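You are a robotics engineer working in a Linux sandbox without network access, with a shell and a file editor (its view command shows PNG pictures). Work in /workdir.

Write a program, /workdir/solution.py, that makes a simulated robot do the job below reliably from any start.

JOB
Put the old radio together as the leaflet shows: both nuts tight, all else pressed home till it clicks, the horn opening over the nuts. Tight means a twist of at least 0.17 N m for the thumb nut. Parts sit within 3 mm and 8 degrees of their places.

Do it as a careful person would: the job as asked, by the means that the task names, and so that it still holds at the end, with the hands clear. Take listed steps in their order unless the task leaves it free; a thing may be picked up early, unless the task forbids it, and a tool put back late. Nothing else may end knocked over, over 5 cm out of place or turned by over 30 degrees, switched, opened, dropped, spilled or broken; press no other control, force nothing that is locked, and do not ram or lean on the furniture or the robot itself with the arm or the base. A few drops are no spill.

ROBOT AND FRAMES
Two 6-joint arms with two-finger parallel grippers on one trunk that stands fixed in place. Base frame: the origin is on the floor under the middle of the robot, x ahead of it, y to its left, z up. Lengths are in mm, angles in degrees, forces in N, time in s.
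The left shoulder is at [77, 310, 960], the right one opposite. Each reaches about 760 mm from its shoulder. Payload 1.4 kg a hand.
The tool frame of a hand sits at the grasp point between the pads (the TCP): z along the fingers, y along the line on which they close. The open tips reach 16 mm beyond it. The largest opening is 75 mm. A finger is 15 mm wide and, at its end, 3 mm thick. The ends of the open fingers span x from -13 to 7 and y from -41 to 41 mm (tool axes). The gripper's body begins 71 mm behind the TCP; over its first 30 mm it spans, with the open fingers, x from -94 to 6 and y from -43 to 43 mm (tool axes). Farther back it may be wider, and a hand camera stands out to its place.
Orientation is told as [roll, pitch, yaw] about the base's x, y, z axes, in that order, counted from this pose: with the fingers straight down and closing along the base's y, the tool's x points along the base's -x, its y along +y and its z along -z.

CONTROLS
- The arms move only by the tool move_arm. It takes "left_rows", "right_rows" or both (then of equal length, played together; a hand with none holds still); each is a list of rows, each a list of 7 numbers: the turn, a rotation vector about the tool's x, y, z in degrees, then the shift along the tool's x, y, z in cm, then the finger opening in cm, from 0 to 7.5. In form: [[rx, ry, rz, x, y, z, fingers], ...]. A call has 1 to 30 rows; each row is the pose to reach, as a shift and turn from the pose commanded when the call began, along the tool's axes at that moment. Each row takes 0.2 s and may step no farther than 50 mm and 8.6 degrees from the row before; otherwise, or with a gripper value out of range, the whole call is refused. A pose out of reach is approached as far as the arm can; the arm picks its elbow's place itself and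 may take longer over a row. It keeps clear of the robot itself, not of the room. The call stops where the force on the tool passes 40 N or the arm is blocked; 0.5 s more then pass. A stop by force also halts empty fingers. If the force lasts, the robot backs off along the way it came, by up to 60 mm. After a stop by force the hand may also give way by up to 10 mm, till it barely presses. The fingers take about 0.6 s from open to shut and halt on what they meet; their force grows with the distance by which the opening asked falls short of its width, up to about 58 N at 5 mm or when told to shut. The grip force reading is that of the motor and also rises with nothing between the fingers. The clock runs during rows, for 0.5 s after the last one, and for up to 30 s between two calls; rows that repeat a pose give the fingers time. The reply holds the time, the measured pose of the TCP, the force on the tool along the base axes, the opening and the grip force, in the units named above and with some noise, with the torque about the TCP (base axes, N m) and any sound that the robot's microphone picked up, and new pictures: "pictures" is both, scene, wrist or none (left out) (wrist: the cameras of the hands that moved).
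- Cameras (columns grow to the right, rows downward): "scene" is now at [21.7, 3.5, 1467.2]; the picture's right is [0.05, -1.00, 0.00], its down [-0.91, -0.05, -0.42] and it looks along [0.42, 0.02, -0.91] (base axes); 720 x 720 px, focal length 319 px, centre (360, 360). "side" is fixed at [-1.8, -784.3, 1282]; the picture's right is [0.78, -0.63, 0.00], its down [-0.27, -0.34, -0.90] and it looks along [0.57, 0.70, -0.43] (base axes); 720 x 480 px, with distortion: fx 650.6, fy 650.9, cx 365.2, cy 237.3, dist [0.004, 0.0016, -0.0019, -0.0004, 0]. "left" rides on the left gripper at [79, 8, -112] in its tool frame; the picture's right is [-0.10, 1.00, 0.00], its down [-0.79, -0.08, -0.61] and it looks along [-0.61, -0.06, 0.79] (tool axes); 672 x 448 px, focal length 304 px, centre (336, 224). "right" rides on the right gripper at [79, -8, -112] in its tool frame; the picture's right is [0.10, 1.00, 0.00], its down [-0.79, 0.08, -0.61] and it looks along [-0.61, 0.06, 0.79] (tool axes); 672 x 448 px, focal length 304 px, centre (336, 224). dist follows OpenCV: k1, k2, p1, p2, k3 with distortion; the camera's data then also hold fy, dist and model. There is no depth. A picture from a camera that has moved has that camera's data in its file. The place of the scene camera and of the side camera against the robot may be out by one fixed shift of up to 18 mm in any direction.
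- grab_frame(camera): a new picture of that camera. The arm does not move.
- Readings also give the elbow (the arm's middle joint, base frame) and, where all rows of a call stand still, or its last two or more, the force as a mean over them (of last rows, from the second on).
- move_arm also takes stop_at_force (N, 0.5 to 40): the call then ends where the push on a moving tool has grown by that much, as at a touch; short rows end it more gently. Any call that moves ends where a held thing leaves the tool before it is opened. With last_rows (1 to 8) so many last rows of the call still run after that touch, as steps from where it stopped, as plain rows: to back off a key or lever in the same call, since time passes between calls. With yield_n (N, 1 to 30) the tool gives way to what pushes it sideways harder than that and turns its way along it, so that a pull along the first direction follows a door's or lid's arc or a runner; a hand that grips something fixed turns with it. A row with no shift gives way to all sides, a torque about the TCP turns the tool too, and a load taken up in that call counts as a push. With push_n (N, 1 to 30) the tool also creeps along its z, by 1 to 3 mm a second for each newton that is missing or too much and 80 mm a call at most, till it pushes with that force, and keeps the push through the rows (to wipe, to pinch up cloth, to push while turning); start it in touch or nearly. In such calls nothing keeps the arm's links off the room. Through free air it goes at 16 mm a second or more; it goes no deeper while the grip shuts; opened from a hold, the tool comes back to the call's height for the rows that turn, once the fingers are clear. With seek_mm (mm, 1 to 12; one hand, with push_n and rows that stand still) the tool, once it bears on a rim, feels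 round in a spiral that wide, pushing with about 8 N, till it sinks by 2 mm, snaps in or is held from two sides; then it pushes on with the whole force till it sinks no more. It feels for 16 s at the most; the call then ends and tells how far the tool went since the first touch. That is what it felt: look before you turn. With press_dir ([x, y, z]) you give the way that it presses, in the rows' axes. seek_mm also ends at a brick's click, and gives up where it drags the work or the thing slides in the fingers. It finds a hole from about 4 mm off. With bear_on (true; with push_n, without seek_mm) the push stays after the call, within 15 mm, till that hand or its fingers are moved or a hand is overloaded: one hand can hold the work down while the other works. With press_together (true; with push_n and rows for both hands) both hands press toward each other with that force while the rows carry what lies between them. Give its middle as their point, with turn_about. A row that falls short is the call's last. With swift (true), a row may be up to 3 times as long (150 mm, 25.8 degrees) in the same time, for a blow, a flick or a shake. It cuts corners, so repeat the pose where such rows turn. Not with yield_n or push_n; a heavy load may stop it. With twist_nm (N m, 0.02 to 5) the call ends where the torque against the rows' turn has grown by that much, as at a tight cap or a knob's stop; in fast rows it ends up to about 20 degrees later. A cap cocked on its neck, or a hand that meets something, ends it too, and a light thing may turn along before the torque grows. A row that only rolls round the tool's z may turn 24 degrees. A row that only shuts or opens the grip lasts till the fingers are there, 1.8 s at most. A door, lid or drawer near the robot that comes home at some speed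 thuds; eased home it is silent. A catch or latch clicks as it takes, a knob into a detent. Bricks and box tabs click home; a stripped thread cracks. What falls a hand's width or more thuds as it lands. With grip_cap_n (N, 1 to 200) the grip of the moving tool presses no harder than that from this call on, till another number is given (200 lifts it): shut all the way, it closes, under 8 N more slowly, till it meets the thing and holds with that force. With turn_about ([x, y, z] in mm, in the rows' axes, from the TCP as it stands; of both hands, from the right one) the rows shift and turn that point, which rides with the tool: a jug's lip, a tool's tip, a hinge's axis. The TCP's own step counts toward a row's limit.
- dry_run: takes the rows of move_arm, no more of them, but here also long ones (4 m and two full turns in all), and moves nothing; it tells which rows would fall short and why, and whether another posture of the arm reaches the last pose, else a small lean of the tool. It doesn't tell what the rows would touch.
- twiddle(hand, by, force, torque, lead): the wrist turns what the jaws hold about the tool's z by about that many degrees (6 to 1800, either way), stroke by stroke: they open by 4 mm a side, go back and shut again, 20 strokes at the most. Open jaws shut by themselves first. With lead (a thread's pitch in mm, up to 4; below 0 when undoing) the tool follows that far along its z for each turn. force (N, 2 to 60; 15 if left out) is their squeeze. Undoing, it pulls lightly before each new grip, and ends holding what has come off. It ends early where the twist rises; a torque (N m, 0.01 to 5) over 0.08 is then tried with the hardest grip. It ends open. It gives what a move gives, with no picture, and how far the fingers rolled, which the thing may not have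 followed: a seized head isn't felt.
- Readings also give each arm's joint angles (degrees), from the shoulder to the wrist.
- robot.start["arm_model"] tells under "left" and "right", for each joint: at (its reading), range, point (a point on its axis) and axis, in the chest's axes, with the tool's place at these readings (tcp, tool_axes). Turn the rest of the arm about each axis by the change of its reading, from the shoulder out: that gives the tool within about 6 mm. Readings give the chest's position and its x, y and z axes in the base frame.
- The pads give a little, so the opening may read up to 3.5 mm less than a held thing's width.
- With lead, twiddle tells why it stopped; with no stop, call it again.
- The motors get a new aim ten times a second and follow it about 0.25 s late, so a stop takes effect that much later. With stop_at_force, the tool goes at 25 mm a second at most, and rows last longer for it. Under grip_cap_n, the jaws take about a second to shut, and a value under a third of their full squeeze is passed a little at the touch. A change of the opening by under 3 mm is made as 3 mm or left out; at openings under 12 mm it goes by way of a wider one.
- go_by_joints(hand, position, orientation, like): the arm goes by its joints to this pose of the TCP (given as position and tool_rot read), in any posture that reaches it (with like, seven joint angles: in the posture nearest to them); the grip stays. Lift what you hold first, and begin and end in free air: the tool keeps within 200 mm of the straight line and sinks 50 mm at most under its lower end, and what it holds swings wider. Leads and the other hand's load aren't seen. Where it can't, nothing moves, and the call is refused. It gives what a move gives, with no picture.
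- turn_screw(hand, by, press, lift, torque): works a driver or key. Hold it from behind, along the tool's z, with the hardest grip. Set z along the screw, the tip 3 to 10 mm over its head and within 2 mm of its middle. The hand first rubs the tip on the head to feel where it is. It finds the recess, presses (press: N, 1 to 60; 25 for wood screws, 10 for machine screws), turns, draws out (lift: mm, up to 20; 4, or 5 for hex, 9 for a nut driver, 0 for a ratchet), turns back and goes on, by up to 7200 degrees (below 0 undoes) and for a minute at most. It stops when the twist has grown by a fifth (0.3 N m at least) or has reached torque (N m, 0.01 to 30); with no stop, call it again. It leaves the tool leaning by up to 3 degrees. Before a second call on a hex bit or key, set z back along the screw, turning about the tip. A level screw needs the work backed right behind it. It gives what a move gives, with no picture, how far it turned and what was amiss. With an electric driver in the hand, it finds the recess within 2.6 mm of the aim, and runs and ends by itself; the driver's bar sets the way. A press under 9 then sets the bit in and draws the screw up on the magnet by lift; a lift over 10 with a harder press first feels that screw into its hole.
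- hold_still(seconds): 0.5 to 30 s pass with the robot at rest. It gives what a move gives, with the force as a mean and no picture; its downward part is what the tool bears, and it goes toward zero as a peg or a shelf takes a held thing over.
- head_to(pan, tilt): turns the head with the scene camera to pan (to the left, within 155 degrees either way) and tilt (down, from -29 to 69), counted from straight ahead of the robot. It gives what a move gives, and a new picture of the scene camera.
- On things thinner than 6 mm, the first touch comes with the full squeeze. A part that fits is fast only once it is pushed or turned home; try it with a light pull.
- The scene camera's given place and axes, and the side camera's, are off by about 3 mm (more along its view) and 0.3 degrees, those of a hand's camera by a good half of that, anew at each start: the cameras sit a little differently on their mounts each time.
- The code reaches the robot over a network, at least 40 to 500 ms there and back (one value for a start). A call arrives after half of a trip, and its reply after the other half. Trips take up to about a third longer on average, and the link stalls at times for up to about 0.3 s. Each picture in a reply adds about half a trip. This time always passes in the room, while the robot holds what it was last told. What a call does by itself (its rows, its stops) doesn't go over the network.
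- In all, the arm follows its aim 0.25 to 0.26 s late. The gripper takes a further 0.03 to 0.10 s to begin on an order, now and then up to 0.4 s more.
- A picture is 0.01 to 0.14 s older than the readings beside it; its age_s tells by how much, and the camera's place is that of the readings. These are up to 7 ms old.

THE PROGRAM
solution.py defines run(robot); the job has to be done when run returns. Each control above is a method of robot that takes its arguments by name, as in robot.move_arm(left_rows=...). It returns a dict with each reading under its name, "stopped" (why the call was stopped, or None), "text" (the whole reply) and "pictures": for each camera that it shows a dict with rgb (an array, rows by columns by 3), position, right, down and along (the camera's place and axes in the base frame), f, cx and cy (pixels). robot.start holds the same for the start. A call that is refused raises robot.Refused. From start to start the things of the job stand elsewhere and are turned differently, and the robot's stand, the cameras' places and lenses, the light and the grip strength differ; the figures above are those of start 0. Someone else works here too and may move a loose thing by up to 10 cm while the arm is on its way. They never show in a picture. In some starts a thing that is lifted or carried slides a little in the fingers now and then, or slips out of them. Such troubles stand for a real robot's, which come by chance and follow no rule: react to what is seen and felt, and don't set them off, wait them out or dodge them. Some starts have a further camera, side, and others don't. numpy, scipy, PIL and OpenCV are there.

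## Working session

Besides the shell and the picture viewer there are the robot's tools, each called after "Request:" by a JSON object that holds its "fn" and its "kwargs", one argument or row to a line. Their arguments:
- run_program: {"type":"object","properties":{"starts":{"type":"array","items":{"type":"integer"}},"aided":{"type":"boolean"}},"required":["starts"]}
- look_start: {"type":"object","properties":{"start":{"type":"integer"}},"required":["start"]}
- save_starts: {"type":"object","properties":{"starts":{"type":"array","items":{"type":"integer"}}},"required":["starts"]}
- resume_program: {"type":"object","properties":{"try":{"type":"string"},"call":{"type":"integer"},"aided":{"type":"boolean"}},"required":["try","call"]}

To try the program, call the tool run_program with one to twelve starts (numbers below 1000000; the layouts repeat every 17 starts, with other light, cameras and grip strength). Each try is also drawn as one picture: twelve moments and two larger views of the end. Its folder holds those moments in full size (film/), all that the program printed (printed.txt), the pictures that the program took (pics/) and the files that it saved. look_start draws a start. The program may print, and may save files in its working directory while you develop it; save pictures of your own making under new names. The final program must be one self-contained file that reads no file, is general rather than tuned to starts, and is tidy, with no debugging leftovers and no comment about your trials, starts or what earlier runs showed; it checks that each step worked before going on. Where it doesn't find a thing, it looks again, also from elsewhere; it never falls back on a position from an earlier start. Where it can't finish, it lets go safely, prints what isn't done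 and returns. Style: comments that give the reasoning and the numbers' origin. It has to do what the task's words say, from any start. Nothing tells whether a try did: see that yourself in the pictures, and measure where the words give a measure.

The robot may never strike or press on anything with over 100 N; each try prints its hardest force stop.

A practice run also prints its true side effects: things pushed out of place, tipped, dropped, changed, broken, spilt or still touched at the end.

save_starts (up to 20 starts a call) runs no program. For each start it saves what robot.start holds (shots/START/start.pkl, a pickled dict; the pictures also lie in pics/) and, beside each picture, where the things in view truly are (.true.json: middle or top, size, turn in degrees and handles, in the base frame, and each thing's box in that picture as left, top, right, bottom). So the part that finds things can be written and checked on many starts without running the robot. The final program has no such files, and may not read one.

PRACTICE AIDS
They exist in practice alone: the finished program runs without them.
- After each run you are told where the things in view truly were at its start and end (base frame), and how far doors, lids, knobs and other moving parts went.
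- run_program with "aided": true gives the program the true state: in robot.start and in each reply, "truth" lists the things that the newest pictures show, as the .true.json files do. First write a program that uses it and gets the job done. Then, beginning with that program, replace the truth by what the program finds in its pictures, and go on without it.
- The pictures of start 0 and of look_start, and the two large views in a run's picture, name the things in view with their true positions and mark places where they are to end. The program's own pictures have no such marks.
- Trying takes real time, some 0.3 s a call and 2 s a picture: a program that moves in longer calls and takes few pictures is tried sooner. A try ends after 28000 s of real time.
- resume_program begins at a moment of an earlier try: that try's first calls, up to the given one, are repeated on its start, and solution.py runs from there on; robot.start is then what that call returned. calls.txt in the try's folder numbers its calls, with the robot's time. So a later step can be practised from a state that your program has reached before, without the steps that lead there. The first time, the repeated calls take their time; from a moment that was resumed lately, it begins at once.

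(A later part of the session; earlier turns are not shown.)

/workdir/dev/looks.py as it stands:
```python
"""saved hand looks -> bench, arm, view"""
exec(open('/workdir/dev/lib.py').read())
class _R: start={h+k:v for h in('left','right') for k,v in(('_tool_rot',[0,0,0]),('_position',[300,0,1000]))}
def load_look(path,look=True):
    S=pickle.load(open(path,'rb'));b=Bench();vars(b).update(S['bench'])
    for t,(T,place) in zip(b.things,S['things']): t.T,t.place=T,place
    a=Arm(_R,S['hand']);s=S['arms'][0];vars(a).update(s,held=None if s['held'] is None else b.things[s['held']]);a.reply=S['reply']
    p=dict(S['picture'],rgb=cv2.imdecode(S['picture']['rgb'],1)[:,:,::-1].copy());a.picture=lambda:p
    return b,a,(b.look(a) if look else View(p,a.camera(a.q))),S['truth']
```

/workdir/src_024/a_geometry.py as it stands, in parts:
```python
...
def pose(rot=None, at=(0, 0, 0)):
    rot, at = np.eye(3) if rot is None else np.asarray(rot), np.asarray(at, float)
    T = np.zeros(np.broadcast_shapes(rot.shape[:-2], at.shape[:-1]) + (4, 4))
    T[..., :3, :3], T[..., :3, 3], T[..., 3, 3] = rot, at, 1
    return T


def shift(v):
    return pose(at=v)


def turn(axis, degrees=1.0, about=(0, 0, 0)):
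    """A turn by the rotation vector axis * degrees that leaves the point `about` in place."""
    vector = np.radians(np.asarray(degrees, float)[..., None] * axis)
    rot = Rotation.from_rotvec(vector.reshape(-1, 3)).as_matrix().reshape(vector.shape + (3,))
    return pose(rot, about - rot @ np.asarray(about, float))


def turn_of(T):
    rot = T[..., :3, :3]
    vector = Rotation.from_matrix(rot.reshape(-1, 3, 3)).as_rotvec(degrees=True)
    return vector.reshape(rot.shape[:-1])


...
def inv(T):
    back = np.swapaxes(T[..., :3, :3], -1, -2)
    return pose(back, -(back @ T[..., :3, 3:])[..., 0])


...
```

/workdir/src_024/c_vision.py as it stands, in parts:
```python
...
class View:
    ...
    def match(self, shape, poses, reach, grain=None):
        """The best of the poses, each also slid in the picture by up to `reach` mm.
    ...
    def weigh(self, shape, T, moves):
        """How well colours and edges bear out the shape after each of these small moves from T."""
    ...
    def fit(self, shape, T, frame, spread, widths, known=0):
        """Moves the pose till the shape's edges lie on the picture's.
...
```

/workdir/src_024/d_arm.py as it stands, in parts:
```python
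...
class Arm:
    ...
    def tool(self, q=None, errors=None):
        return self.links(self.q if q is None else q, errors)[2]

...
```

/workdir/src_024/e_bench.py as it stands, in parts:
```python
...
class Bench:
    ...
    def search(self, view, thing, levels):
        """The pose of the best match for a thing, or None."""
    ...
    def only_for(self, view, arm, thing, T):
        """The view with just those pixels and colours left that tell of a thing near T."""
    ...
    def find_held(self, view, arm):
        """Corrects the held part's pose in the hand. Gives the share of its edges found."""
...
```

```bash
cd /workdir; cat dev/lib.py; cat > dev/t43.py <<'EOF'
"""held looks with a poor fit: does a multi-start edge fit do better?"""
exec(open('/workdir/dev/looks.py').read())
import glob,re,sys,os,time
runs=sorted(sum([glob.glob('/workdir/runs/'+g) for g in sys.argv[1].split(',')],[]))
for run in runs:
    L=open(run+'/log.txt').read().split('\n')
    last=None;cnt=0
    for i,l in enumerate(L):
        if 'gripped' in l: cnt=0;last=l.split('gap')[1][5:].strip()
        m=re.match(r' *[\d.]+ +look (\d+)',l)
        if not m or 'held #' not in L[i+1]: continue
        fs=[];j=i+1
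        while 'held #' in L[j]: fs.append(float(L[j].split()[3]));j+=1
        slid='slid' in L[j]
        if (max(fs) if slid else fs[0])>=float(os.environ.get('BELOW',.75)): continue
        cnt+=1
        if cnt>4: continue
        b,a,v,_=load_look(run+'/looks/%04d.pkl'%int(m[1]))
        if not a.held or not re.search(os.environ.get('ONLY','.'),a.held.kind.name): continue
        anchor=a.anchor.copy();tool=a.tool();shape=a.held.kind.shape
        view=b.only_for(v,a,a.held,a.part)
        f0=b.find_held(v,a);T0=a.part;s0=view.weigh(shape,T0,pose()[None])[0]
        pinch=tool@shift(5*Z);t0=time.time();out=[]
        for sw,dx,dz in [(s,0,0) for s in (0,-10,10,-22,22)]+[(0,x,z) for x,z in((-5,0),(5,0),(0,-5),(0,5))]:
            T=pinch@shift((dx,0,dz))@turn(Y,sw)@inv(pinch)@tool@anchor
            T,f,_=view.fit(shape,T,pinch,(1,6,1,3,.5,3),(4,4,3,3,2,1.5,1,1,.8))
            out.append((f,view.weigh(shape,T,pose()[None])[0],T,(sw,dx,dz)))
        f,s,T,k=max(out,key=lambda o:o[0])
        def rel(T):
            D=inv(pinch)@T@inv(tool@anchor)@pinch
            return '%s %s'%(np.round(D[:3,3],1),np.round(turn_of(D),1))
        print(run[-11:],m[1],a.held.kind.name,'| %.2f %.0f'%(f0,s0),rel(T0),'| %.2f %.0f'%(f,s),rel(T),k,sum(o[0]>f-.05 for o in out),'%.1fs'%(time.time()-t0),flush=True)
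EOF
timeout 550 python dev/t43.py '025_*,024_*' 2>&1 | cut -c1-190
```

```text
import sys,glob,pickle,time,os
sys.path.insert(0,'/workdir/dev')
def TRACE(*a): pass
for _f in sorted(glob.glob('/workdir/src/[a-y]_*.py')): exec(compile(open(_f).read(),_f,'exec'))
np.set_printoptions(precision=2,suppress=True,linewidth=170)
def loadlog(d):
    L=pickle.load(open(d+'/log.pkl','rb'))
    for e in L:
        for c,p in e['pics'].items(): p['path']=d+'/'+p['file']
    return L
def withrgb(p): return dict(p,rgb=cv2.imread(p['path'])[:,:,::-1].copy())
def tile(ims,cols,out='/workdir/v/a.png'):
    H=max(i.shape[0] for i in ims);W=max(i.shape[1] for i in ims)
    ims=[cv2.copyMakeBorder(np.ascontiguousarray(i),0,H-i.shape[0],0,W-i.shape[1],0) for i in ims]
    while len(ims)%cols: ims.append(ims[0]*0)
    cv2.imwrite(out,np.vstack([np.hstack(ims[i:i+cols]) for i in range(0,len(ims),cols)])[:,:,::-1])
def overlay(view,items,pad=12,size=(400,300),flip=False,rgb=None):
    im=np.clip(view.rgb,0,255).astype(np.uint8) if rgb is None else rgb
    im=im.copy();im[view.free==0]=im[view.free==0]*.75+(0,0,30)
    U=[view.project(carry(T,s.edges(carry(inv(T),view.eye))[0]))[0] for s,T in items];uv=np.vstack(U)
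    lo=np.clip(uv.min(0)-pad,0,np.array(im.shape[1::-1])-20).astype(int);hi=np.maximum(uv.max(0)+pad,lo+20).astype(int);im=im[lo[1]:hi[1],lo[0]:hi[0]]
    k=min(size[0]/im.shape[1],size[1]/im.shape[0]);im=cv2.resize(im,None,fx=k,fy=k,interpolation=cv2.INTER_CUBIC)
    for a in np.round((uv-lo+.5)*k-.5).astype(int):
        if 0<=a[0]<im.shape[1] and 0<=a[1]<im.shape[0]: im[a[1]:a[1]+1+(k>3),a[0]:a[0]+1+(k>3)]=(0,255,255)
    return im[::-1,::-1] if flip else im
def scenes():
    for d in sorted(glob.glob('/workdir/runs/00[467]_*')):
        L=loadlog(d)
        if len(L)>3: yield d,withrgb(L[3]['pics']['scene']),L[0]['truth']
KINDS=PARTS+[HOLDER]
def truth_poses(truth):
    """cabinet pose and the part poses (in the order of KINDS) from a full truth list"""
    c=truth[0];cab=shift(np.array(c['centre'])+[0,0,25])@turn(Z,c['yaw']+90);out=[]
    assert len(truth)==14
    for k,t in zip(KINDS,truth[1:]):
        n=t['name'];y=t['yaw'];tilt=t['tilt']
        R={'brass link':turn(Z,y),'radio valve':turn(Z,y+90)@turn(X,-tilt),'tuning coil':turn(Z,y)@turn(Y,tilt),'speaker horn':turn(Z,y-90)@turn(Y,tilt),'coil holder':turn(Z,y+90)}.get(n,pose())
        out.append(shift(t['centre'])@R@shift(-k.shape.middle))
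    return cab,out
024_start55 47 link | 0.74 133 [ 0.1  0.1 -0.1] [-0.  -0.6 -0.5] | 0.71 128 [ 0.3  0.  -0.2] [-0.2 -1.  -0.7] (0, 0, 0) 2 0.2s
024_start55 328 brown knob | 0.67 83 [-1.2  0.1  0.2] [-0.4 -1.2  0.2] | 0.73 86 [-1.3  0.1  0.1] [-0.3 -0.6  0.2] (0, 0, 0) 7 0.1s
024_start55 330 brown knob | 0.59 24 [-0.7  0.  -0.5] [ 0.1  0.6 -0.1] | 0.60 25 [-1.  -0.  -0.2] [ 0.   2.6 -0. ] (10, 0, 0) 9 0.1s
024_start55 332 brown knob | 0.58 24 [-0.8  0.1 -0.9] [-0.2 -1.4  0.1] | 0.70 27 [-0.8  0.1 -1.3] [-0.2 -2.1  0.1] (-22, 0, 0) 6 0.1s
024_start55 337 brown knob | 0.63 27 [-0.6  0.1 -1.1] [-0.1 -0.9  0. ] | 0.62 25 [-0.5  0.1 -1.6] [-0.1 -1.2  0.1] (0, 0, 0) 6 0.2s
024_start55 363 cream knob | 0.63 34 [-1.6  0.4  1.5] [ 0.  -0.1 -0.1] | 0.55 32 [-3.1  0.4  3.7] [-0.   1.8 -0.4] (-10, 0, 0) 2 0.2s
024_start55 365 cream knob | 0.70 26 [ 0.8  0.1 -1.3] [ 0.2  2.  -0.1] | 0.70 26 [ 1.   0.1 -1.6] [ 0.2  2.4 -0.1] (0, 0, 5) 2 0.1s
024_start55 367 cream knob | 0.64 23 [ 0.6  0.2 -1.2] [ 0.5  1.9 -0.2] | 0.61 13 [ 5.9 -0.8 -8.3] [ 2.   4.4 -1.4] (0, 0, 5) 3 0.1s
024_start55 369 cream knob | 0.71 23 [ 0.5  0.2 -1.1] [ 0.4  2.2 -0.2] | 0.67 23 [ 1.   0.1 -1.8] [ 0.5  3.  -0.2] (0, 0, 5) 5 0.1s
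024_start55 413 red valve | 0.68 162 [ 2.  -0.6  0.3] [-0.4  2.9  0.9] | 0.84 173 [ 3.  -0.4 -0.7] [-0.4  5.6  1.2] (0, 0, -5) 7 0.1s
024_start55 418 red valve | 0.62 185 [ 1.9 -0.6  0.7] [-0.3  3.6  0.8] | 0.88 186 [ 2.6 -0.5 -0. ] [-0.4  4.9  1. ] (0, 0, 0) 5 0.2s
024_start55 446 silver valve | 0.55 78 [ 4.1 -0.3 -4.1] [-0.6  1.2  0.8] | 0.49 75 [ 3.6 -0.3 -3.6] [-0.   0.9  0.7] (0, 5, 0) 3 0.2s
024_start55 448 silver valve | 0.60 97 [-0.6 -0.1  0.5] [-0.  -0.3 -0.2] | 0.55 98 [-0.8 -0.2  0.9] [-0.  -0.7 -0.3] (0, 5, 0) 4 0.2s
024_start55 460 silver valve | 0.67 134 [ 2.1 -0.5  1.2] [-0.4  0.4 -0.5] | 0.69 130 [ 2.  -0.5  1.1] [ 0.   0.8 -0.1] (0, 0, 0) 5 0.3s
024_start55 462 silver valve | 0.61 30 [-0.3 -0.1  0.5] [ 0.2  0.8 -0.2] | 0.64 31 [-0.3 -0.1  0.6] [ 0.2  0.5 -0.2] (0, 5, 0) 5 0.2s
024_start55 464 silver valve | 0.66 34 [-0.2 -0.1  0.4] [ 0.1  1.4 -0.1] | 0.62 30 [-0.2 -0.1  0.4] [ 0.1  2.  -0.1] (-10, 0, 0) 8 0.2s
024_start55 541 silver valve | 0.57 17 [-0.9 -0.3 -1.2] [-0.1 -1.5  0. ] | 0.67 23 [-0.7 -0.4 -1.4] [-0.9 -0.8 -0.7] (0, 0, -5) 1 0.2s
024_start55 543 silver valve | 0.70 46 [-1.8 -0.3  0.2] [-0.6 -1.  -0.5] | 0.58 30 [-6.6 -0.5  5.2] [-0.8 -2.1 -0.6] (0, 0, 0) 3 0.2s
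024_start55 556 silver valve | 0.65 72 [-0.3  0.2 -1.5] [-0.1 -0.8  0.1] | 0.73 72 [-0.1  0.2 -2.2] [-0.1 -0.9  0.1] (0, 0, 0) 7 0.2s
024_start55 558 silver valve | 0.67 32 [-0.4  0.2 -1.2] [-0.1 -0.2  0.1] | 0.66 33 [-0.6  0.2 -1.2] [-0.1  0.3  0.2] (-10, 0, 0) 3 0.2s
024_start55 560 silver valve | 0.64 32 [-0.3  0.2 -1.6] [-0.1 -0.1  0.1] | 0.64 32 [-0.1  0.2 -2.2] [-0.1 -0.1  0.1] (-10, 0, 0) 2 0.2s
024_start55 599 green coil | 0.73 329 [ 1.9 -0.6  1.7] [-0.7  0.2 -0.1] | 0.80 329 [ 1.9 -0.5  1.5] [-0.5  0.8 -0.3] (0, 5, 0) 6 0.2s
024_start55 601 green coil | 0.71 231 [ 1.5 -0.5  1.8] [-0.4  1.7 -0.3] | 0.83 235 [ 1.9 -0.6  1.7] [-0.8  0.8 -0.4] (0, 5, 0) 6 0.2s
024_start55 692 horn | 0.69 337 [-0.8  0.1  1.2] [-0.6  0.3  0.2] | 0.67 355 [-2.5  0.8  4.5] [-1.   1.7 -0.3] (0, 5, 0) 3 0.3s
024_start55 694 horn | 0.72 375 [-0.7  0.1  1. ] [-0.5  0.3  0.2] | 0.71 393 [-2.8  0.9  5.2] [-1.   1.8 -0.3] (0, 5, 0) 1 0.4s
024_start56 318 brown knob | 0.74 105 [-1.2  0.5  1. ] [ 0.1  0.2 -0. ] | 0.74 106 [-1.5  0.5  1.4] [ 0.2  0.7 -0.1] (0, 0, 5) 9 0.1s
024_start56 320 brown knob | 0.68 36 [-1.2  0.3  0.8] [-0.3  0.1  0.1] | 0.69 36 [-1.9  0.4  2. ] [ 0.   1.7 -0. ] (0, 0, 5) 7 0.1s
024_start56 322 brown knob | 0.68 37 [-1.1  0.3  0.6] [-0.3 -0.3  0.1] | 0.68 37 [-1.8  0.4  1.5] [-0.1  0.8 -0. ] (0, 0, 0) 4 0.1s
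024_start56 327 brown knob | 0.63 34 [-1.1  0.3  0.7] [-0.3 -0.1  0.1] | 0.64 35 [-1.9  0.4  1.8] [ 0.1  1.8 -0.1] (0, 0, 0) 7 0.2s
024_start56 435 brown knob | 0.72 64 [ 0.6 -0.5 -0.5] [ 0.1 -1.  -0.1] | 0.73 63 [ 0.6 -0.5 -0.7] [ 0.1 -1.3 -0.1] (0, 0, 0) 8 0.1s
024_start56 437 brown knob | 0.66 34 [ 0.8 -0.4 -1.6] [ 0.7 -1.5 -0.5] | 0.61 26 [ 1.4 -0.5 -3.2] [ 0.3 -4.  -0.3] (0, 0, 0) 4 0.1s
024_start56 439 brown knob | 0.68 35 [ 0.8 -0.4 -0.9] [ 0.1 -0.8 -0.1] | 0.70 32 [ 1.  -0.3 -1.5] [ 0.5 -1.8 -0.2] (0, 5, 0) 1 0.1s
024_start56 444 brown knob | 0.69 34 [ 0.8 -0.4 -1.1] [ 0.3 -1.2 -0.2] | 0.59 26 [ 1.3 -0.1 -2.7] [ 1.8 -3.6 -0.9] (0, 0, 5) 6 0.1s
024_start56 476 cream knob | 0.73 30 [-1.   0.5 -0.3] [ 1.2  0.7 -0.2] | 0.74 32 [-1.7  0.6  0.6] [ 0.7  0.6 -0.3] (0, 0, 5) 8 0.1s
024_start56 478 cream knob | 0.63 13 [ 0.2  0.4 -1.7] [ 0.4  1.1 -0. ] | 0.68 15 [ 0.4  0.4 -2.4] [ 0.3  0.7 -1.4] (-22, 0, 0) 7 0.1s
024_start56 480 cream knob | 0.70 15 [ 0.   0.4 -1.8] [ 0.4  1.2 -0. ] | 0.68 18 [-0.2  0.5 -1.8] [ 0.6  1.8 -0.9] (-22, 0, 0) 6 0.1s
024_start56 482 cream knob | 0.58 13 [ 0.3  0.4 -2.3] [ 0.7  1.3 -0.1] | 0.65 13 [-2.3  0.8  0.3] [ 1.6 12.1 -1. ] (0, -5, 0) 4 0.1s
024_start56 507 red valve | 0.62 151 [ 1.4 -0.4 -1.1] [-0.4 -0.  -0.6] | 0.64 152 [-0.7 -0.5 -2.6] [-0.7 -7.6 -1.1] (-10, 0, 0) 4 0.1s
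024_start56 541 silver valve | 0.68 134 [-0.5 -0.5 -1.2] [0.4 1.  1.2] | 0.71 132 [-0.2 -0.5 -1.2] [0.4 1.7 1.3] (0, 0, 5) 6 0.1s
024_start56 552 silver valve | 0.69 98 [ 0.3 -0.6  0. ] [ 0.2  0.2 -0.3] | 0.70 97 [ 0.3 -0.6  0. ] [ 0.2  0.4 -0.3] (10, 0, 0) 7 0.2s
024_start56 554 silver valve | 0.74 34 [ 0.1 -0.8  0.1] [ 0.2  0.5 -0.4] | 0.74 33 [ 0.1 -0.8  0.1] [ 0.2  0.6 -0.4] (0, 5, 0) 5 0.2s
024_start56 556 silver valve | 0.71 32 [ 0.4 -0.7  0. ] [ 0.1  1.6 -0.3] | 0.70 32 [ 0.4 -0.7 -0. ] [ 0.1  2.  -0.3] (-10, 0, 0) 1 0.2s
024_start56 618 silver valve | 0.69 48 [ 0.9 -0.5 -0.8] [-0.1 -0.3 -0.2] | 0.69 50 [ 0.9 -0.6 -0.6] [-0.2 -0.3 -0.3] (0, 0, 5) 2 0.1s
024_start56 620 silver valve | 0.57 40 [ 0.1 -0.5 -0.2] [-0.  -0.2 -0.1] | 0.56 40 [-0.5 -0.8  0.8] [-0.3 -0.4 -0.4] (0, 0, 0) 3 0.2s
024_start56 634 silver valve | 0.74 69 [-0.3  0.6 -0.8] [ 0.  -0.7 -0. ] | 0.75 66 [-0.2  0.6 -1.1] [ 0.1 -0.3 -0. ] (0, 0, 0) 7 0.2s
024_start56 636 silver valve | 0.61 27 [-0.7  0.6  0. ] [ 0.2  0.7 -0.3] | 0.63 26 [-0.9  0.6 -0.2] [ 0.3  1.5 -0.2] (10, 0, 0) 6 0.2s
024_start56 638 silver valve | 0.68 29 [-0.5  0.6 -0.3] [ 0.2  1.  -0.2] | 0.67 28 [-0.6  0.6 -0.4] [ 0.2  1.6 -0.3] (-10, 0, 0) 1 0.2s
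024_start56 696 blue coil | 0.90 82 [ 1.5 -0.3  2.4] [ 1.6 -1.  -1.2] | 0.86 87 [ 1.8 -0.3  2.2] [ 0.9 -1.9 -2.1] (-10, 0, 0) 4 0.2s
024_start57 336 brown knob | 0.72 90 [-1.   0.  -0.4] [ 0.2 -0.7 -0.1] | 0.74 93 [-1.  -0.1 -0.7] [ 0.1 -0.1 -0.2] (22, 0, 0) 8 0.1s
024_start57 338 brown knob | 0.59 32 [-0.9 -0.1 -0.8] [-0.  -0.2  0. ] | 0.58 32 [-1.1 -0.1 -0.6] [ 0.1 -0.8 -0. ] (0, 0, 5) 2 0.1s
024_start57 340 brown knob | 0.65 32 [-0.9 -0.1 -0.8] [-0.1 -0.4  0. ] | 0.69 33 [-0.9 -0.1 -1.2] [-0.3 -1.   0. ] (0, 0, -5) 6 0.1s
024_start57 372 cream knob | 0.50 62 [-0.2 -0.3  0.8] [-0.9 -2.6 -0.4] | 0.55 57 [0.7 0.  0.5] [ 0.2 -5.2  0.1] (-10, 0, 0) 4 0.1s
024_start57 375 cream knob | 0.47 21 [ 0.  -0.6  0.3] [-1.5 -2.3 -0.8] | 0.53 21 [-2.5 -0.2  4. ] [-0.9  1.2 -1.2] (22, 0, 0) 6 0.1s
024_start57 377 cream knob | 0.43 14 [ 0.6 -0.3  0. ] [-3.3  0.4 -1.2] | 0.46 14 [ 1.2 -0.3 -0.9] [-3.5 -0.3 -1.6] (0, 0, -5) 5 0.1s
024_start57 379 cream knob | 0.59 32 [ 1.4 -0.4 -0.4] [-1.3 -5.4 -1. ] | 0.58 30 [ 1.5 -0.4 -0.5] [-1.  -5.3 -0.6] (0, 0, 0) 2 0.1s
024_start57 405 red valve | 0.71 79 [-6.9 -0.7  6.3] [-0.2 -4.2  1.4] | 0.84 73 [-2.3  0.3 -2.2] [ 0.5 -1.5  1.1] (0, 0, -5) 2 0.1s
024_start57 451 silver valve | 0.62 20 [ 1.3  0.2 -1.2] [-0.3 -0.1 -0.4] | 0.53 19 [ 3.6 -0.3 -2.8] [0.2 2.9 0.3] (0, 0, -5) 1 0.1s
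024_start57 454 silver valve | 0.63 51 [ 0.8 -0.1 -1. ] [-0.2 -0.6 -0.2] | 0.63 49 [ 0.7 -0.1 -1. ] [-0.3 -0.6 -0.3] (0, -5, 0) 2 0.1s
024_start57 465 silver valve | 0.63 72 [-1.6 -0.2  0.6] [-0.3 -1.1  0.3] | 0.65 75 [-1.6 -0.1 -0. ] [-0.3 -0.5  0.4] (-10, 0, 0) 7 0.2s
024_start57 467 silver valve | 0.60 32 [-1.8 -0.1  0.9] [-0.5 -0.3  0.4] | 0.61 27 [-1.6 -0.1  0.1] [-0.5 -0.4  0.4] (0, 0, -5) 7 0.2s
024_start57 469 silver valve | 0.59 30 [-1.5 -0.1  0.5] [-0.4 -0.2  0.4] | 0.59 27 [-1.7 -0.1  0.6] [-0.5  0.   0.5] (-10, 0, 0) 1 0.2s
024_start57 474 silver valve | 0.61 28 [-1.6 -0.1  0.6] [-0.5  0.4  0.4] | 0.58 27 [-1.8 -0.1  0.5] [-0.4  1.   0.5] (-10, 0, 0) 1 0.2s
024_start57 532 silver valve | 0.68 99 [ 1.3 -0.1 -2. ] [ 0.1 -0.4 -0.1] | 0.67 94 [ 1.6 -0.  -2.6] [ 0.1 -0.8 -0.2] (0, 0, 0) 8 0.1s
024_start57 534 silver valve | 0.54 24 [ 1.2 -0.  -1.7] [ 0.  -0.4 -0.1] | 0.56 24 [ 1.5 -0.  -2.5] [ 0.1 -0.9 -0.1] (-10, 0, 0) 5 0.2s
024_start57 536 silver valve | 0.56 29 [ 1.5 -0.2 -2. ] [ 0.1  0.3 -0.2] | 0.55 22 [ 2.4 -0.1 -4.2] [ 0.1  1.8 -0.1] (0, 0, -5) 6 0.2s
024_start57 538 silver valve | 0.55 25 [ 1.5 -0.1 -2. ] [-0.   0.4  0. ] | 0.55 19 [ 2.7 -0.1 -4.5] [ 0.   2.6 -0.1] (0, 0, -5) 5 0.2s
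024_start58 45 link | 0.75 129 [ 0.3  0.1 -0.2] [-0.1 -0.4  0.1] | 0.73 128 [ 0.3  0.2 -0.3] [ 0.1 -0.1  0.1] (22, 0, 0) 5 0.2s
024_start58 47 link | 0.74 94 [ 0.3  0.2 -0.3] [-0.  -0.5  0.2] | 0.74 96 [ 0.3  0.2 -0.3] [ 0.  -0.5  0.2] (0, 0, 0) 9 0.2s
024_start58 267 thumb nut | 0.58 16 [ 0.5 -0.1 -0.5] [ 0.3 -0.8 -0.2] | 0.60 13 [ 5.1 -0.3 -7.1] [-0.3  1.1 -0.1] (10, 0, 0) 1 0.1s
024_start58 269 thumb nut | 0.72 18 [ 0.2 -0.  -0.1] [ 0.1 -0.7 -0.1] | 0.70 17 [ 0.8 -0.1 -1. ] [ 0.2 -0.5 -0.2] (-22, 0, 0) 1 0.1s
024_start58 411 brown knob | 0.69 85 [-0.9  0.1  0. ] [-0.3  0.   0.2] | 0.70 87 [-1.   0.1  0.2] [-0.2  0.8  0.1] (22, 0, 0) 8 0.1s
024_start58 413 brown knob | 0.69 26 [-0.5  0.1 -0.4] [-0.1  0.1  0.1] | 0.69 25 [-0.5  0.1 -0.5] [-0.1  0.1  0.1] (-10, 0, 0) 6 0.1s
024_start58 415 brown knob | 0.69 29 [-0.4  0.2 -1. ] [-0.1 -0.9  0.1] | 0.63 26 [-0.3  0.3 -1.7] [-0.2 -1.5  0. ] (-10, 0, 0) 6 0.1s
024_start58 417 brown knob | 0.66 24 [-0.4  0.2 -1. ] [-0.1 -0.5  0. ] | 0.69 26 [-0.3  0.3 -1.2] [-0.  -0.6  0. ] (0, 0, 0) 7 0.1s
024_start58 447 cream knob | 0.70 48 [-1.3  0.1  0.7] [ 0.5  1.5 -0.3] | 0.62 45 [-2.4  0.1  1.6] [ 0.3  3.6 -0.2] (-22, 0, 0) 4 0.1s
024_start58 449 cream knob | 0.62 17 [-0.2  0.  -1.5] [ 0.2  0.6 -0.1] | 0.64 16 [ 0.1 -0.  -2. ] [ 0.2 -0.1  0.1] (-22, 0, 0) 3 0.1s
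024_start58 451 cream knob | 0.58 6 [-0.2  0.  -1.5] [ 0.3  0.4 -0.2] | 0.58 6 [ 0.2 -0.1 -2.4] [ 0.1 -0.3 -0.3] (22, 0, 0) 2 0.1s
024_start58 479 red valve | 0.74 149 [-0.1  0.1 -0.7] [-0.2 -0.7 -0.3] | 0.75 146 [-0.2  0.1 -0.7] [-0.2 -1.  -0.4] (0, 0, 5) 2 0.1s
024_start58 481 red valve | 0.68 141 [ 0.   0.2 -0.9] [-0.3 -0.7 -0.5] | 0.70 137 [ 1.  0. -4.] [ 0.  -1.6  0. ] (0, -5, 0) 3 0.1s
024_start58 508 silver valve | 0.70 104 [-1.5 -0.3 -0.6] [-0.1 -1.2 -0.6] | 0.68 105 [-2.2 -0.4  0. ] [-0.2 -1.4 -0.6] (-10, 0, 0) 4 0.2s
024_start58 510 silver valve | 0.61 91 [-1.1  0.1 -0.6] [-0.  -2.1 -0.3] | 0.51 90 [-7.7 -0.9  6.1] [ 0.2 -3.9 -1.2] (0, -5, 0) 4 0.2s
024_start58 521 silver valve | 0.69 153 [1.9 0.1 2. ] [-2.3 -0.3 -2.2] | 0.73 149 [2.  0.  1.5] [ 0.1 -0.2 -0.2] (10, 0, 0) 5 0.2s
024_start58 523 silver valve | 0.67 28 [-6.  -0.1  9.8] [ -0.1 -15.7  -1.2] | 0.65 29 [-6.3 -0.1 10.1] [  0.6 -15.2  -0.4] (-22, 0, 0) 1 0.2s
024_start58 525 silver valve | 0.73 32 [ 0.1  0.1 -0.5] [-0.   0.2 -0. ] | 0.73 31 [ 0.5  0.1 -0.8] [-0.  -0.3 -0.1] (0, 5, 0) 5 0.2s
024_start58 527 silver valve | 0.69 70 [-0.1  0.   0. ] [-0.1  0.6  0.1] | 0.70 69 [0.1 0.  0.1] [-0.1  0.2  0.1] (0, 5, 0) 8 0.2s
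024_start58 541 silver valve | 0.66 73 [-0.7  0.2 -0.2] [ 0.8 -0.3 -0.7] | 0.69 73 [-0.7  0.2 -0.4] [ 0.8 -0.3 -0.7] (-10, 0, 0) 7 0.1s
024_start58 543 silver valve | 0.61 30 [-1.   0.   0.4] [ 0.9 -0.4 -0.7] | 0.63 26 [-1.6 -0.1  0.9] [ 0.8  1.2 -0.7] (0, 0, -5) 7 0.1s
024_start58 545 silver valve | 0.61 34 [-0.4  0.2 -0.3] [ 0.7  0.  -0.6] | 0.61 24 [-0.8  0.1 -0.1] [ 0.5  3.7 -0.5] (0, -5, 0) 6 0.1s
024_start58 615 silver valve | 0.64 165 [ 0.8  0.3 -1.7] [-0.4 -0.9  0.4] | 0.66 161 [ 1.1  0.2 -2.6] [-0.4 -1.4  0.4] (22, 0, 0) 7 0.2s
024_start58 617 silver valve | 0.63 20 [ 0.5  0.3 -1.5] [-0.3  0.2  0.3] | 0.63 23 [ 0.7  0.2 -1.9] [-0.3  0.1  0.4] (-10, 0, 0) 6 0.1s
024_start58 619 silver valve | 0.60 23 [ 0.9  0.3 -1.8] [-0.2  1.6  0.3] | 0.55 20 [ 1.2  0.2 -2.8] [-0.1  2.2  0.2] (0, 0, 0) 7 0.2s
024_start58 621 silver valve | 0.64 26 [ 0.7  0.3 -1.6] [-0.3  0.3  0.4] | 0.61 23 [ 0.7  0.3 -1.9] [-0.3  1.   0.4] (0, 0, 0) 7 0.2s
025_start48 59 link | 0.68 129 [ 0.   0.3 -1.1] [-0.4 -1.3 -0.3] | 0.67 128 [ 0.   0.3 -1.2] [-0.5 -1.3 -0.2] (0, 0, 5) 3 0.1s
025_start48 61 link | 0.70 97 [-0.   0.3 -1.2] [-0.4 -1.1 -0. ] | 0.76 99 [-0.2  0.3 -1.3] [-0.3 -0.5 -0. ] (0, -5, 0) 7 0.1s
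025_start48 63 link | 0.72 94 [-0.1  0.3 -1.2] [-0.3 -1.   0.1] | 0.73 92 [ 0.   0.4 -1.6] [-0.1 -0.8  0.2] (0, 0, -5) 7 0.1s
025_start48 68 link | 0.71 101 [-0.1  0.4 -1.3] [-0.4 -0.9  0.2] | 0.74 101 [-0.   0.4 -1.5] [-0.4 -1.   0.2] (-22, 0, 0) 5 0.2s
025_start48 335 brown knob | 0.73 119 [ 0.2 -0.8  0.1] [ 0.1  0.5 -0.1] | 0.73 119 [ 0.2 -0.8  0.1] [ 0.1  0.6 -0. ] (10, 0, 0) 9 0.1s
025_start48 337 brown knob | 0.70 36 [ 0.5 -0.7 -0.5] [ 0.1  0.3 -0.1] | 0.70 38 [ 0.7 -0.7 -0.8] [-0.1  0.  -0.8] (-22, 0, 0) 7 0.1s
025_start48 339 brown knob | 0.71 42 [ 0.9 -0.8 -0.9] [-0.1  1.  -0.1] | 0.72 42 [ 1.1 -0.7 -1.5] [-0.1  0.7 -0.1] (0, -5, 0) 8 0.1s
025_start48 341 brown knob | 0.65 41 [ 0.8 -0.8 -0.8] [ 0.1  0.9 -0.1] | 0.67 41 [ 1.  -0.8 -1.2] [0.1 0.9 0. ] (22, 0, 0) 9 0.1s
025_start48 390 cream knob | 0.64 64 [-1.4 -0.5 -0.9] [ 0.1 -0.4 -0. ] | 0.68 67 [-3.5 -0.6  1.6] [-0.   0.5  0.5] (10, 0, 0) 4 0.1s
025_start48 392 cream knob | 0.62 25 [-0.3 -0.5 -2.6] [ 0.9  0.2 -0.7] | 0.65 24 [ 0.  -0.4 -3.3] [ 0.8 -0.3 -0.3] (0, 0, -5) 7 0.1s
025_start48 394 cream knob | 0.62 25 [ 0.3  0.  -0.6] [ 0.1 -1.  -0. ] | 0.65 24 [ 0.6  0.  -1. ] [ 0.2 -1.4  0.1] (-22, 0, 0) 2 0.1s
025_start48 396 cream knob | 0.64 25 [ 0.6 -0.  -1. ] [ 0.1 -0.9 -0. ] | 0.65 25 [ 0.9 -0.  -1.5] [ 0.1 -1.5 -0.1] (-22, 0, 0) 5 0.1s
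025_start48 422 red valve | 0.67 157 [-6.4 -2.1 11.7] [ 1.6  0.5 -0.2] | 0.81 140 [-0.4 -0.7 -3.9] [-0.1 -0.4  0.3] (0, 0, 0) 3 0.1s
025_start48 450 silver valve | 0.73 168 [ 1.8 -0.9 -1.3] [ 0.2 -0.3 -0.6] | 0.74 172 [ 2.  -0.8 -2. ] [ 0.2 -0.8 -0.6] (0, 0, -5) 8 0.1s
025_start48 452 silver valve | 0.69 31 [ 1.8 -1.  -2. ] [ 0.1  0.1 -0.4] | 0.71 28 [ 2.  -0.9 -2. ] [-0.1 -0.7 -0.6] (-22, 0, 0) 7 0.1s
025_start48 454 silver valve | 0.70 28 [ 1.9 -0.9 -1.9] [ 0.1  0.1 -0.4] | 0.72 27 [ 2.1 -0.9 -2.1] [ 0.1 -0.3 -0.5] (0, 0, 0) 7 0.1s
025_start48 516 silver valve | 0.66 119 [ 0.6 -0.6 -0.4] [0.3 0.3 1. ] | 0.68 116 [ 0.7 -0.6 -0.5] [0.3 0.4 1. ] (0, 5, 0) 5 0.1s
025_start48 518 silver valve | 0.68 130 [ 0.7 -0.7 -0. ] [0.4 0.7 1.1] | 0.69 130 [ 0.8 -0.6  0.3] [0.4 1.  1.1] (0, 0, -5) 5 0.1s
025_start48 529 silver valve | 0.69 137 [-0.1 -0.9  1.4] [ 0.   1.6 -0.1] | 0.72 146 [-0.5 -1.   2.5] [ 0.1  2.5 -0. ] (0, 0, 5) 7 0.2s
025_start48 531 silver valve | 0.51 14 [-0.2 -1.   1.4] [-0.1  1.9  0.1] | 0.49 16 [-5.2 -0.9  5.3] [-0.3 -1.1  0.9] (0, -5, 0) 8 0.1s
025_start48 533 silver valve | 0.59 14 [-0.1 -0.9  1.3] [-0.2  2.7  0.2] | 0.61 15 [-0.1 -0.9  0.9] [-0.2  3.5  0.2] (0, 0, -5) 6 0.1s
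025_start48 569 green coil | 0.64 282 [ 3.  -1.1  1.5] [-0.2 -2.5  0.5] | 0.79 300 [ 3.  -1.4  1.1] [-2.2 -0.2  2.9] (0, 5, 0) 6 0.2s
025_start48 616 blue coil | 0.87 82 [ 1.6 -1.2  1.8] [-1.  -0.6  0.2] | 0.89 80 [ 2.  -1.1  1.4] [-0.5 -2.1  0.5] (0, 0, 5) 2 0.2s
025_start48 643 horn | 0.41 284 [ 1.3  0.1 -0.3] [ 0.5 -0.3 -1.1] | 0.75 381 [-0.5 -0.4  0.4] [-1.  -0.9 -2.8] (0, 5, 0) 3 0.3s
025_start49 45 link | 0.73 55 [ 0.4  0.1 -1. ] [ 0.1 -0.5 -0.2] | 0.72 59 [ 0.6  0.2 -1.6] [ 0.3 -0.3 -0.3] (0, 0, -5) 4 0.1s
025_start49 47 link | 0.72 45 [ 0.3  0.1 -1.1] [ 0.1 -0.3 -0.1] | 0.73 45 [ 0.6  0.2 -1.6] [ 0.3 -0.1 -0.2] (0, 0, -5) 4 0.1s
025_start49 307 brown knob | 0.74 134 [-0.9 -0.4  1.4] [-0.2  0.6 -0. ] | 0.78 131 [-1.1 -0.4  1.7] [-0.3  1.2 -0. ] (0, 0, -5) 9 0.1s
025_start49 309 brown knob | 0.71 41 [-0.4 -0.2  0.9] [-0.2  0.6 -0. ] | 0.74 41 [-0.4 -0.2  0.9] [-0.2  0.6 -0. ] (0, 5, 0) 9 0.1s
025_start49 311 brown knob | 0.66 38 [-0.4 -0.2  0.9] [-0.2  0.5 -0. ] | 0.67 36 [-0.5 -0.2  1.2] [-0.2  1.   0.3] (22, 0, 0) 8 0.1s
025_start49 337 cream knob | 0.73 60 [-0.9 -0.4  1.5] [ 0.7 -3.  -0.2] | 0.74 63 [-1.2 -0.5  1.9] [ 1.  -3.6 -0.1] (0, 5, 0) 7 0.1s
025_start49 339 cream knob | 0.68 22 [ 1.  -0.2 -0.9] [ 0.4 -1.3 -0.2] | 0.76 23 [ 1.5 -0.2 -1.5] [ 0.5 -2.9 -0.5] (-22, 0, 0) 4 0.1s
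025_start49 341 cream knob | 0.65 21 [ 0.5 -0.3 -0.3] [ 0.5 -0.8 -0.2] | 0.63 23 [ 1.5 -0.2 -1.9] [ 0.6 -3.4 -0.3] (-10, 0, 0) 4 0.1s
025_start49 410 silver valve | 0.63 151 [-0.3 -0.4 -1.3] [-0.1 -0.2 -0.1] | 0.62 154 [-0.2 -0.5 -1.6] [-0.1 -0.3  0. ] (-10, 0, 0) 6 0.2s
025_start49 412 silver valve | 0.62 130 [-0.3 -0.3 -1.4] [-0.1 -0.1 -0.3] | 0.62 129 [-0.2 -0.3 -1.6] [-0.1 -0.  -0.3] (0, -5, 0) 6 0.2s
025_start49 423 silver valve | 0.66 148 [ 1.5 -0.4  2.2] [-1.6  0.1 -0.9] | 0.67 150 [ 1.9 -0.4  1.1] [-0.2 -0.6  0.2] (0, 0, 0) 7 0.2s
025_start49 425 silver valve | 0.65 25 [ 0.  -0.1 -0.4] [ 0.1 -0.1 -0.1] | 0.65 27 [ 0.  -0.1 -0.2] [ 0.1 -0.2 -0.1] (0, 5, 0) 2 0.2s
025_start49 427 silver valve | 0.62 21 [ 0.  -0.  -0.1] [ 0.   0.7 -0. ] | 0.59 21 [-0.  -0.  -0.2] [ 0.   1.1 -0. ] (10, 0, 0) 5 0.2s
025_start49 523 silver valve | 0.72 168 [ 3.  -0.5 -0.2] [ 1.3 -0.8  0.8] | 0.72 167 [ 3.1 -0.5 -0.4] [-0.  -0.6 -0. ] (-22, 0, 0) 7 0.1s
025_start49 525 silver valve | 0.62 23 [ 0.1  0.1 -0.5] [-0.1 -0.8  0.1] | 0.58 22 [ 0.2  0.1 -0.7] [-0.1 -0.8  0.2] (0, 5, 0) 5 0.2s
025_start49 527 silver valve | 0.63 18 [ 0.2  0.1 -0.6] [-0.1 -0.2  0.3] | 0.63 16 [ 0.2  0.1 -0.6] [-0.1 -0.3  0.2] (0, 0, 5) 5 0.2s
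025_start49 573 green coil | 0.74 224 [ 1.3 -0.5  1.6] [-0.5 -0.2  0.5] | 0.80 227 [ 1.7 -0.5  1.6] [-0.6 -1.3  0.4] (10, 0, 0) 8 0.2s
025_start49 596 blue coil | 0.69 199 [-0.2 -0.1  0.7] [-1.6 -0.4 -2.9] | 0.81 211 [-0.1 -0.2  0.9] [-1.7 -0.2 -3.7] (10, 0, 0) 6 0.3s
025_start49 598 blue coil | 0.63 238 [-0.4 -0.2  1.6] [-0.9 -0.5 -3.4] | 0.76 252 [-0.2 -0.3  1.8] [-1.1 -0.5 -4.1] (0, 0, 5) 6 0.3s
025_start49 613 blue coil | 0.90 70 [ 1.2 -0.8  2.2] [-1.  -0.4  0.8] | 0.89 72 [ 1.8 -0.5  1.7] [-0.2 -2.7  0.7] (-22, 0, 0) 1 0.2s
025_start49 664 horn | 0.25 375 [0.4 0.1 1.1] [-0.1  0.1 -0.1] | 0.90 616 [ 1.1 -0.7  1.6] [-1.8 -1.3 -2.8] (-10, 0, 0) 2 0.3s
025_start59 46 link | 0.70 121 [-0.6  0.8 -0.6] [-0.7 -1.  -0.6] | 0.67 105 [ 1.7 -0.5 -5.4] [ 0.3  0.5 -0. ] (0, 0, 0) 6 0.4s
025_start59 328 brown knob | 0.63 98 [-0.8  1.   0.3] [-0.4  0.2  0.1] | 0.64 98 [-0.8  1.   0.4] [-0.4  0.   0.1] (0, 5, 0) 9 0.1s
025_start59 330 brown knob | 0.67 28 [-0.7  0.8 -0.1] [-0.5 -0.6  0.2] | 0.68 25 [-0.8  0.9  0.1] [-0.5 -0.5  0.2] (0, -5, 0) 7 0.1s
025_start59 332 brown knob | 0.62 25 [-0.8  0.9  0.3] [-0.3 -0.4  0.1] | 0.69 26 [-0.9  0.9  0.2] [-0.4 -1.6  0.4] (-22, 0, 0) 6 0.1s
025_start59 357 cream knob | 0.65 26 [ 0.   1.1 -0.4] [-0.7  0.5  0.4] | 0.68 24 [-0.4  1.1 -0.6] [ 0.2  7.7 -0. ] (22, 0, 0) 6 0.1s
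025_start59 359 cream knob | 0.63 17 [ 0.9  1.  -1.6] [0.4 2.  0. ] | 0.63 18 [ 1.1  0.9 -2.1] [0.5 2.6 0. ] (0, 0, 0) 5 0.1s
025_start59 361 cream knob | 0.65 18 [ 0.8  1.  -1.4] [0.4 1.9 0. ] | 0.67 17 [ 1.3  0.9 -2.3] [0.6 1.9 0.1] (0, 0, 5) 1 0.1s
025_start59 389 red valve | 0.73 190 [0.9 0.1 0.2] [ 0.1 -1.5 -0.2] | 0.86 190 [ 1.8  0.2 -0.7] [ 0.   0.3 -0. ] (-10, 0, 0) 3 0.1s
025_start59 394 red valve | 0.75 185 [1.1 0.1 0. ] [ 0.1 -1.  -0.2] | 0.81 177 [ 3.2  0.3 -2.4] [0.  3.6 0.2] (0, 0, 0) 8 0.1s
025_start59 399 red valve | 0.73 192 [ 1.1  0.1 -0. ] [ 0.1 -0.9 -0.2] | 0.80 191 [ 1.7  0.2 -0.7] [-0.   0.7 -0.1] (22, 0, 0) 8 0.1s
025_start59 404 red valve | 0.72 184 [ 1.2  0.1 -0.1] [ 0.1 -0.7 -0.2] | 0.87 183 [ 1.7  0.2 -0.7] [ 0.1  0.5 -0.1] (0, 0, -5) 5 0.1s
025_start59 474 silver valve | 0.69 77 [ 1.   1.2 -0.2] [ 0.2  0.2 -0.2] | 0.71 78 [1.  1.2 0. ] [ 0.1  0.  -0.1] (0, 5, 0) 7 0.1s
025_start59 476 silver valve | 0.65 30 [ 1.3  1.  -1. ] [ 0.2 -0.3 -0.1] | 0.69 30 [ 1.4  1.  -0.9] [ 0.1 -1.3 -0.1] (-22, 0, 0) 6 0.1s
025_start59 478 silver valve | 0.59 22 [ 1.4  1.  -1. ] [ 0.2  0.1 -0.2] | 0.64 22 [ 1.4  1.  -1. ] [ 0.3 -0.2 -0.1] (10, 0, 0) 7 0.2s
025_start59 547 silver valve | 0.56 29 [-0.6  0.3 -1.4] [ 0.3 -1.5  0.3] | 0.64 27 [-0.1  0.3 -2.2] [ 0.3 -1.2  0.4] (0, 0, -5) 3 0.2s
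025_start59 549 silver valve | 0.60 56 [-1.2  0.1 -0.5] [-0.  -1.7 -0. ] | 0.63 54 [-0.9  0.1 -1. ] [-0.  -1.6 -0. ] (0, 0, -5) 2 0.1s
025_start59 561 silver valve | 0.65 83 [-2.4  0.2  0.5] [ 0.4 -1.2 -0.3] | 0.67 83 [-2.5  0.2  0.1] [ 0.3 -0.4 -0.4] (-10, 0, 0) 6 0.2s
025_start59 563 silver valve | 0.65 33 [-2.8  0.1  1.5] [ 0.5 -0.4 -0.4] | 0.65 32 [-3.3  0.1  2. ] [ 0.3  0.  -0.5] (-10, 0, 0) 6 0.2s
025_start59 565 silver valve | 0.63 36 [-3.5  0.1  2.3] [1.9 0.6 1.4] | 0.66 33 [-3.2  0.1  2.1] [ 0.4 -0.  -0.4] (0, 0, 5) 4 0.1s
025_start59 567 silver valve | 0.56 32 [ 0.2 -0.  -0.1] [0.  0.7 0. ] | 0.55 19 [ 0.2  0.1 -1. ] [-0.4  7.1  0.3] (22, 0, 0) 7 0.1s
025_start59 645 blue coil | 0.70 304 [2.7 0.4 1.8] [ 0.6 -3.3  1.6] | 0.81 311 [2.9 0.5 1.5] [-0.  -1.9  0.8] (0, 0, 0) 6 0.2s
025_start59 673 horn | 0.46 254 [ 1.4  0.3 -1. ] [ 0.1 -0.2 -0.3] | 0.88 334 [1.8 0.1 2. ] [-0.6  0.6 -2.4] (0, 0, 0) 3 0.3s
025_start59 675 horn | 0.38 680 [1.6 0.7 2. ] [-0.   0.5 -0. ] | 0.88 725 [1.9 0.1 2.1] [-0.8  0.7 -2.4] (0, 0, 0) 3 0.3s
025_start60 48 link | 0.72 101 [ 1.  -0.2 -0.6] [-0.  -0.9  0.1] | 0.75 108 [ 1.2 -0.2 -0.7] [-0.  -1.4  0.2] (0, 0, 5) 8 0.1s
025_start60 335 brown knob | 0.66 115 [-0.7 -0.2 -0.1] [ 0.2  0.3 -0.1] | 0.62 112 [-1.  -0.3  0.1] [0.2 0.9 0.1] (0, 5, 0) 8 0.1s
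025_start60 337 brown knob | 0.71 39 [-0.   0.  -1.1] [ 0.3  0.5 -0.1] | 0.70 40 [ 0.3  0.1 -1.9] [ 0.4 -0.3 -0.1] (0, 5, 0) 9 0.1s
025_start60 339 brown knob | 0.61 39 [ 0.1  0.2 -1.4] [ 0.5  0.  -0.2] | 0.67 38 [ 0.2  0.2 -1.9] [ 0.7 -0.2 -0.1] (0, -5, 0) 8 0.1s
025_start60 364 cream knob | 0.74 64 [-1.8 -0.1  1.6] [ 0.3  1.  -0.1] | 0.74 70 [-3.7  0.1  4. ] [ 0.6  1.  -0.1] (10, 0, 0) 8 0.1s
025_start60 366 cream knob | 0.63 29 [-1.1 -0.2  0.3] [-0.   1.7  0. ] | 0.59 26 [-2.5 -0.1  2.5] [-0.1  5.1  0. ] (0, 0, 0) 3 0.1s
025_start60 368 cream knob | 0.68 32 [-1.4 -0.2  0.5] [-0.   1.3  0. ] | 0.73 32 [-2.  -0.1  1.3] [-0.   2.3 -0.1] (0, 0, 5) 1 0.1s
025_start60 370 cream knob | 0.61 32 [-1.3 -0.2  0.3] [-0.2  1.5  0.1] | 0.71 32 [-1.8 -0.1  1. ] [-0.2  2.4 -0.1] (0, 0, 5) 2 0.1s
025_start60 415 red valve | 0.65 294 [ 2.3 -0.3  0.7] [-0.2  2.3  0.3] | 0.94 319 [ 3.7 -0.2 -0.1] [-0.2  3.5  0.3] (-10, 0, 0) 7 0.1s
025_start60 417 red valve | 0.65 220 [ 2.3 -0.4  0.9] [-0.   2.1  0.1] | 0.93 231 [ 3.8 -0.3 -0.3] [-0.1  4.1  0.2] (0, 0, -5) 5 0.2s
025_start60 419 red valve | 0.57 206 [ 1.7 -0.4  1. ] [0.  2.1 0. ] | 0.88 225 [ 4.1 -0.2 -0.7] [-0.2  5.8  0.3] (0, 0, -5) 6 0.1s
025_start60 424 red valve | 0.55 207 [ 1.5 -0.4  1.1] [-0.   2.7  0.1] | 0.88 228 [ 3.8 -0.2 -0.3] [-0.1  4.7  0.1] (0, 0, -5) 1 0.1s
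025_start60 563 silver valve | 0.62 155 [ 0.5 -0.1 -1.7] [-0.  -0.1  0.5] | 0.65 153 [ 0.6 -0.2 -2. ] [-0.  -0.1  0.7] (0, 0, 0) 8 0.1s
025_start60 575 silver valve | 0.56 179 [ 1.8 -0.3 -0.7] [-0.2  0.9  0.2] | 0.68 192 [ 2.5 -0.3 -0.3] [-0.1 -1.5  0.2] (-10, 0, 0) 7 0.1s
025_start60 577 silver valve | 0.68 36 [ 2.5 -0.4 -0.4] [-2.   0.  -1.4] | 0.68 33 [ 2.4 -0.4 -0.4] [-0.2  0.4  0.2] (0, 0, 0) 4 0.2s
025_start60 659 silver valve | 0.55 85 [-1.7 -0.3  0.7] [ 0.1 -1.7  0.4] | 0.50 88 [-5.6 -0.5  5.3] [ 0.2 -4.3  0.6] (0, 0, -5) 6 0.2s
025_start60 661 silver valve | 0.51 69 [-1.7 -0.5  0.8] [-0.1 -2.  -0.3] | 0.52 69 [-5.7 -1.3  5.2] [ 0.1 -5.6 -1. ] (-10, 0, 0) 6 0.3s
025_start60 673 silver valve | 0.66 135 [ 0.2  0.1 -0.5] [-0.1  1.3  0.1] | 0.68 135 [ 0.3  0.1 -1. ] [-0.1  1.6  0.1] (0, 0, -5) 8 0.2s
025_start60 675 silver valve | 0.60 21 [-0.1  0.1  0.1] [-0.   1.8  0.1] | 0.62 20 [-0.3  0.1  0.3] [0.  2.7 0. ] (0, 5, 0) 6 0.2s
025_start60 677 silver valve | 0.63 23 [ 0.4 -0.  -0.3] [ 0.1  3.2 -0.1] | 0.61 18 [ 0.5 -0.  -0.5] [ 0.1  4.1 -0.1] (0, 0, 0) 7 0.2s
025_start60 679 silver valve | 0.63 22 [ 0.3  0.  -0.2] [ 0.   2.1 -0. ] | 0.59 22 [ 0.2  0.  -0.2] [ 0.1  2.6 -0. ] (-10, 0, 0) 2 0.2s
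025_start60 709 green coil | 0.65 241 [ 1.6 -0.1  1.2] [-0.2  0.7  0.5] | 0.79 264 [ 2.3 -0.2  1.9] [-0.4 -2.3  0.7] (-10, 0, 0) 6 0.2s
025_start60 734 blue coil | 0.73 259 [ 0.3  0.1 -0.3] [-0.2 -0.1 -0.2] | 0.74 260 [ 0.3  0.1 -0.4] [-0.2 -0.1 -0.1] (0, -5, 0) 7 0.2s
025_start60 781 horn | 0.58 458 [ 1.9 -0.9 -1.3] [-0.4  0.3 -1.8] | 0.77 531 [ 2.2 -0.9 -1.1] [-1.8  0.4 -1.5] (0, 5, 0) 3 0.5s
```

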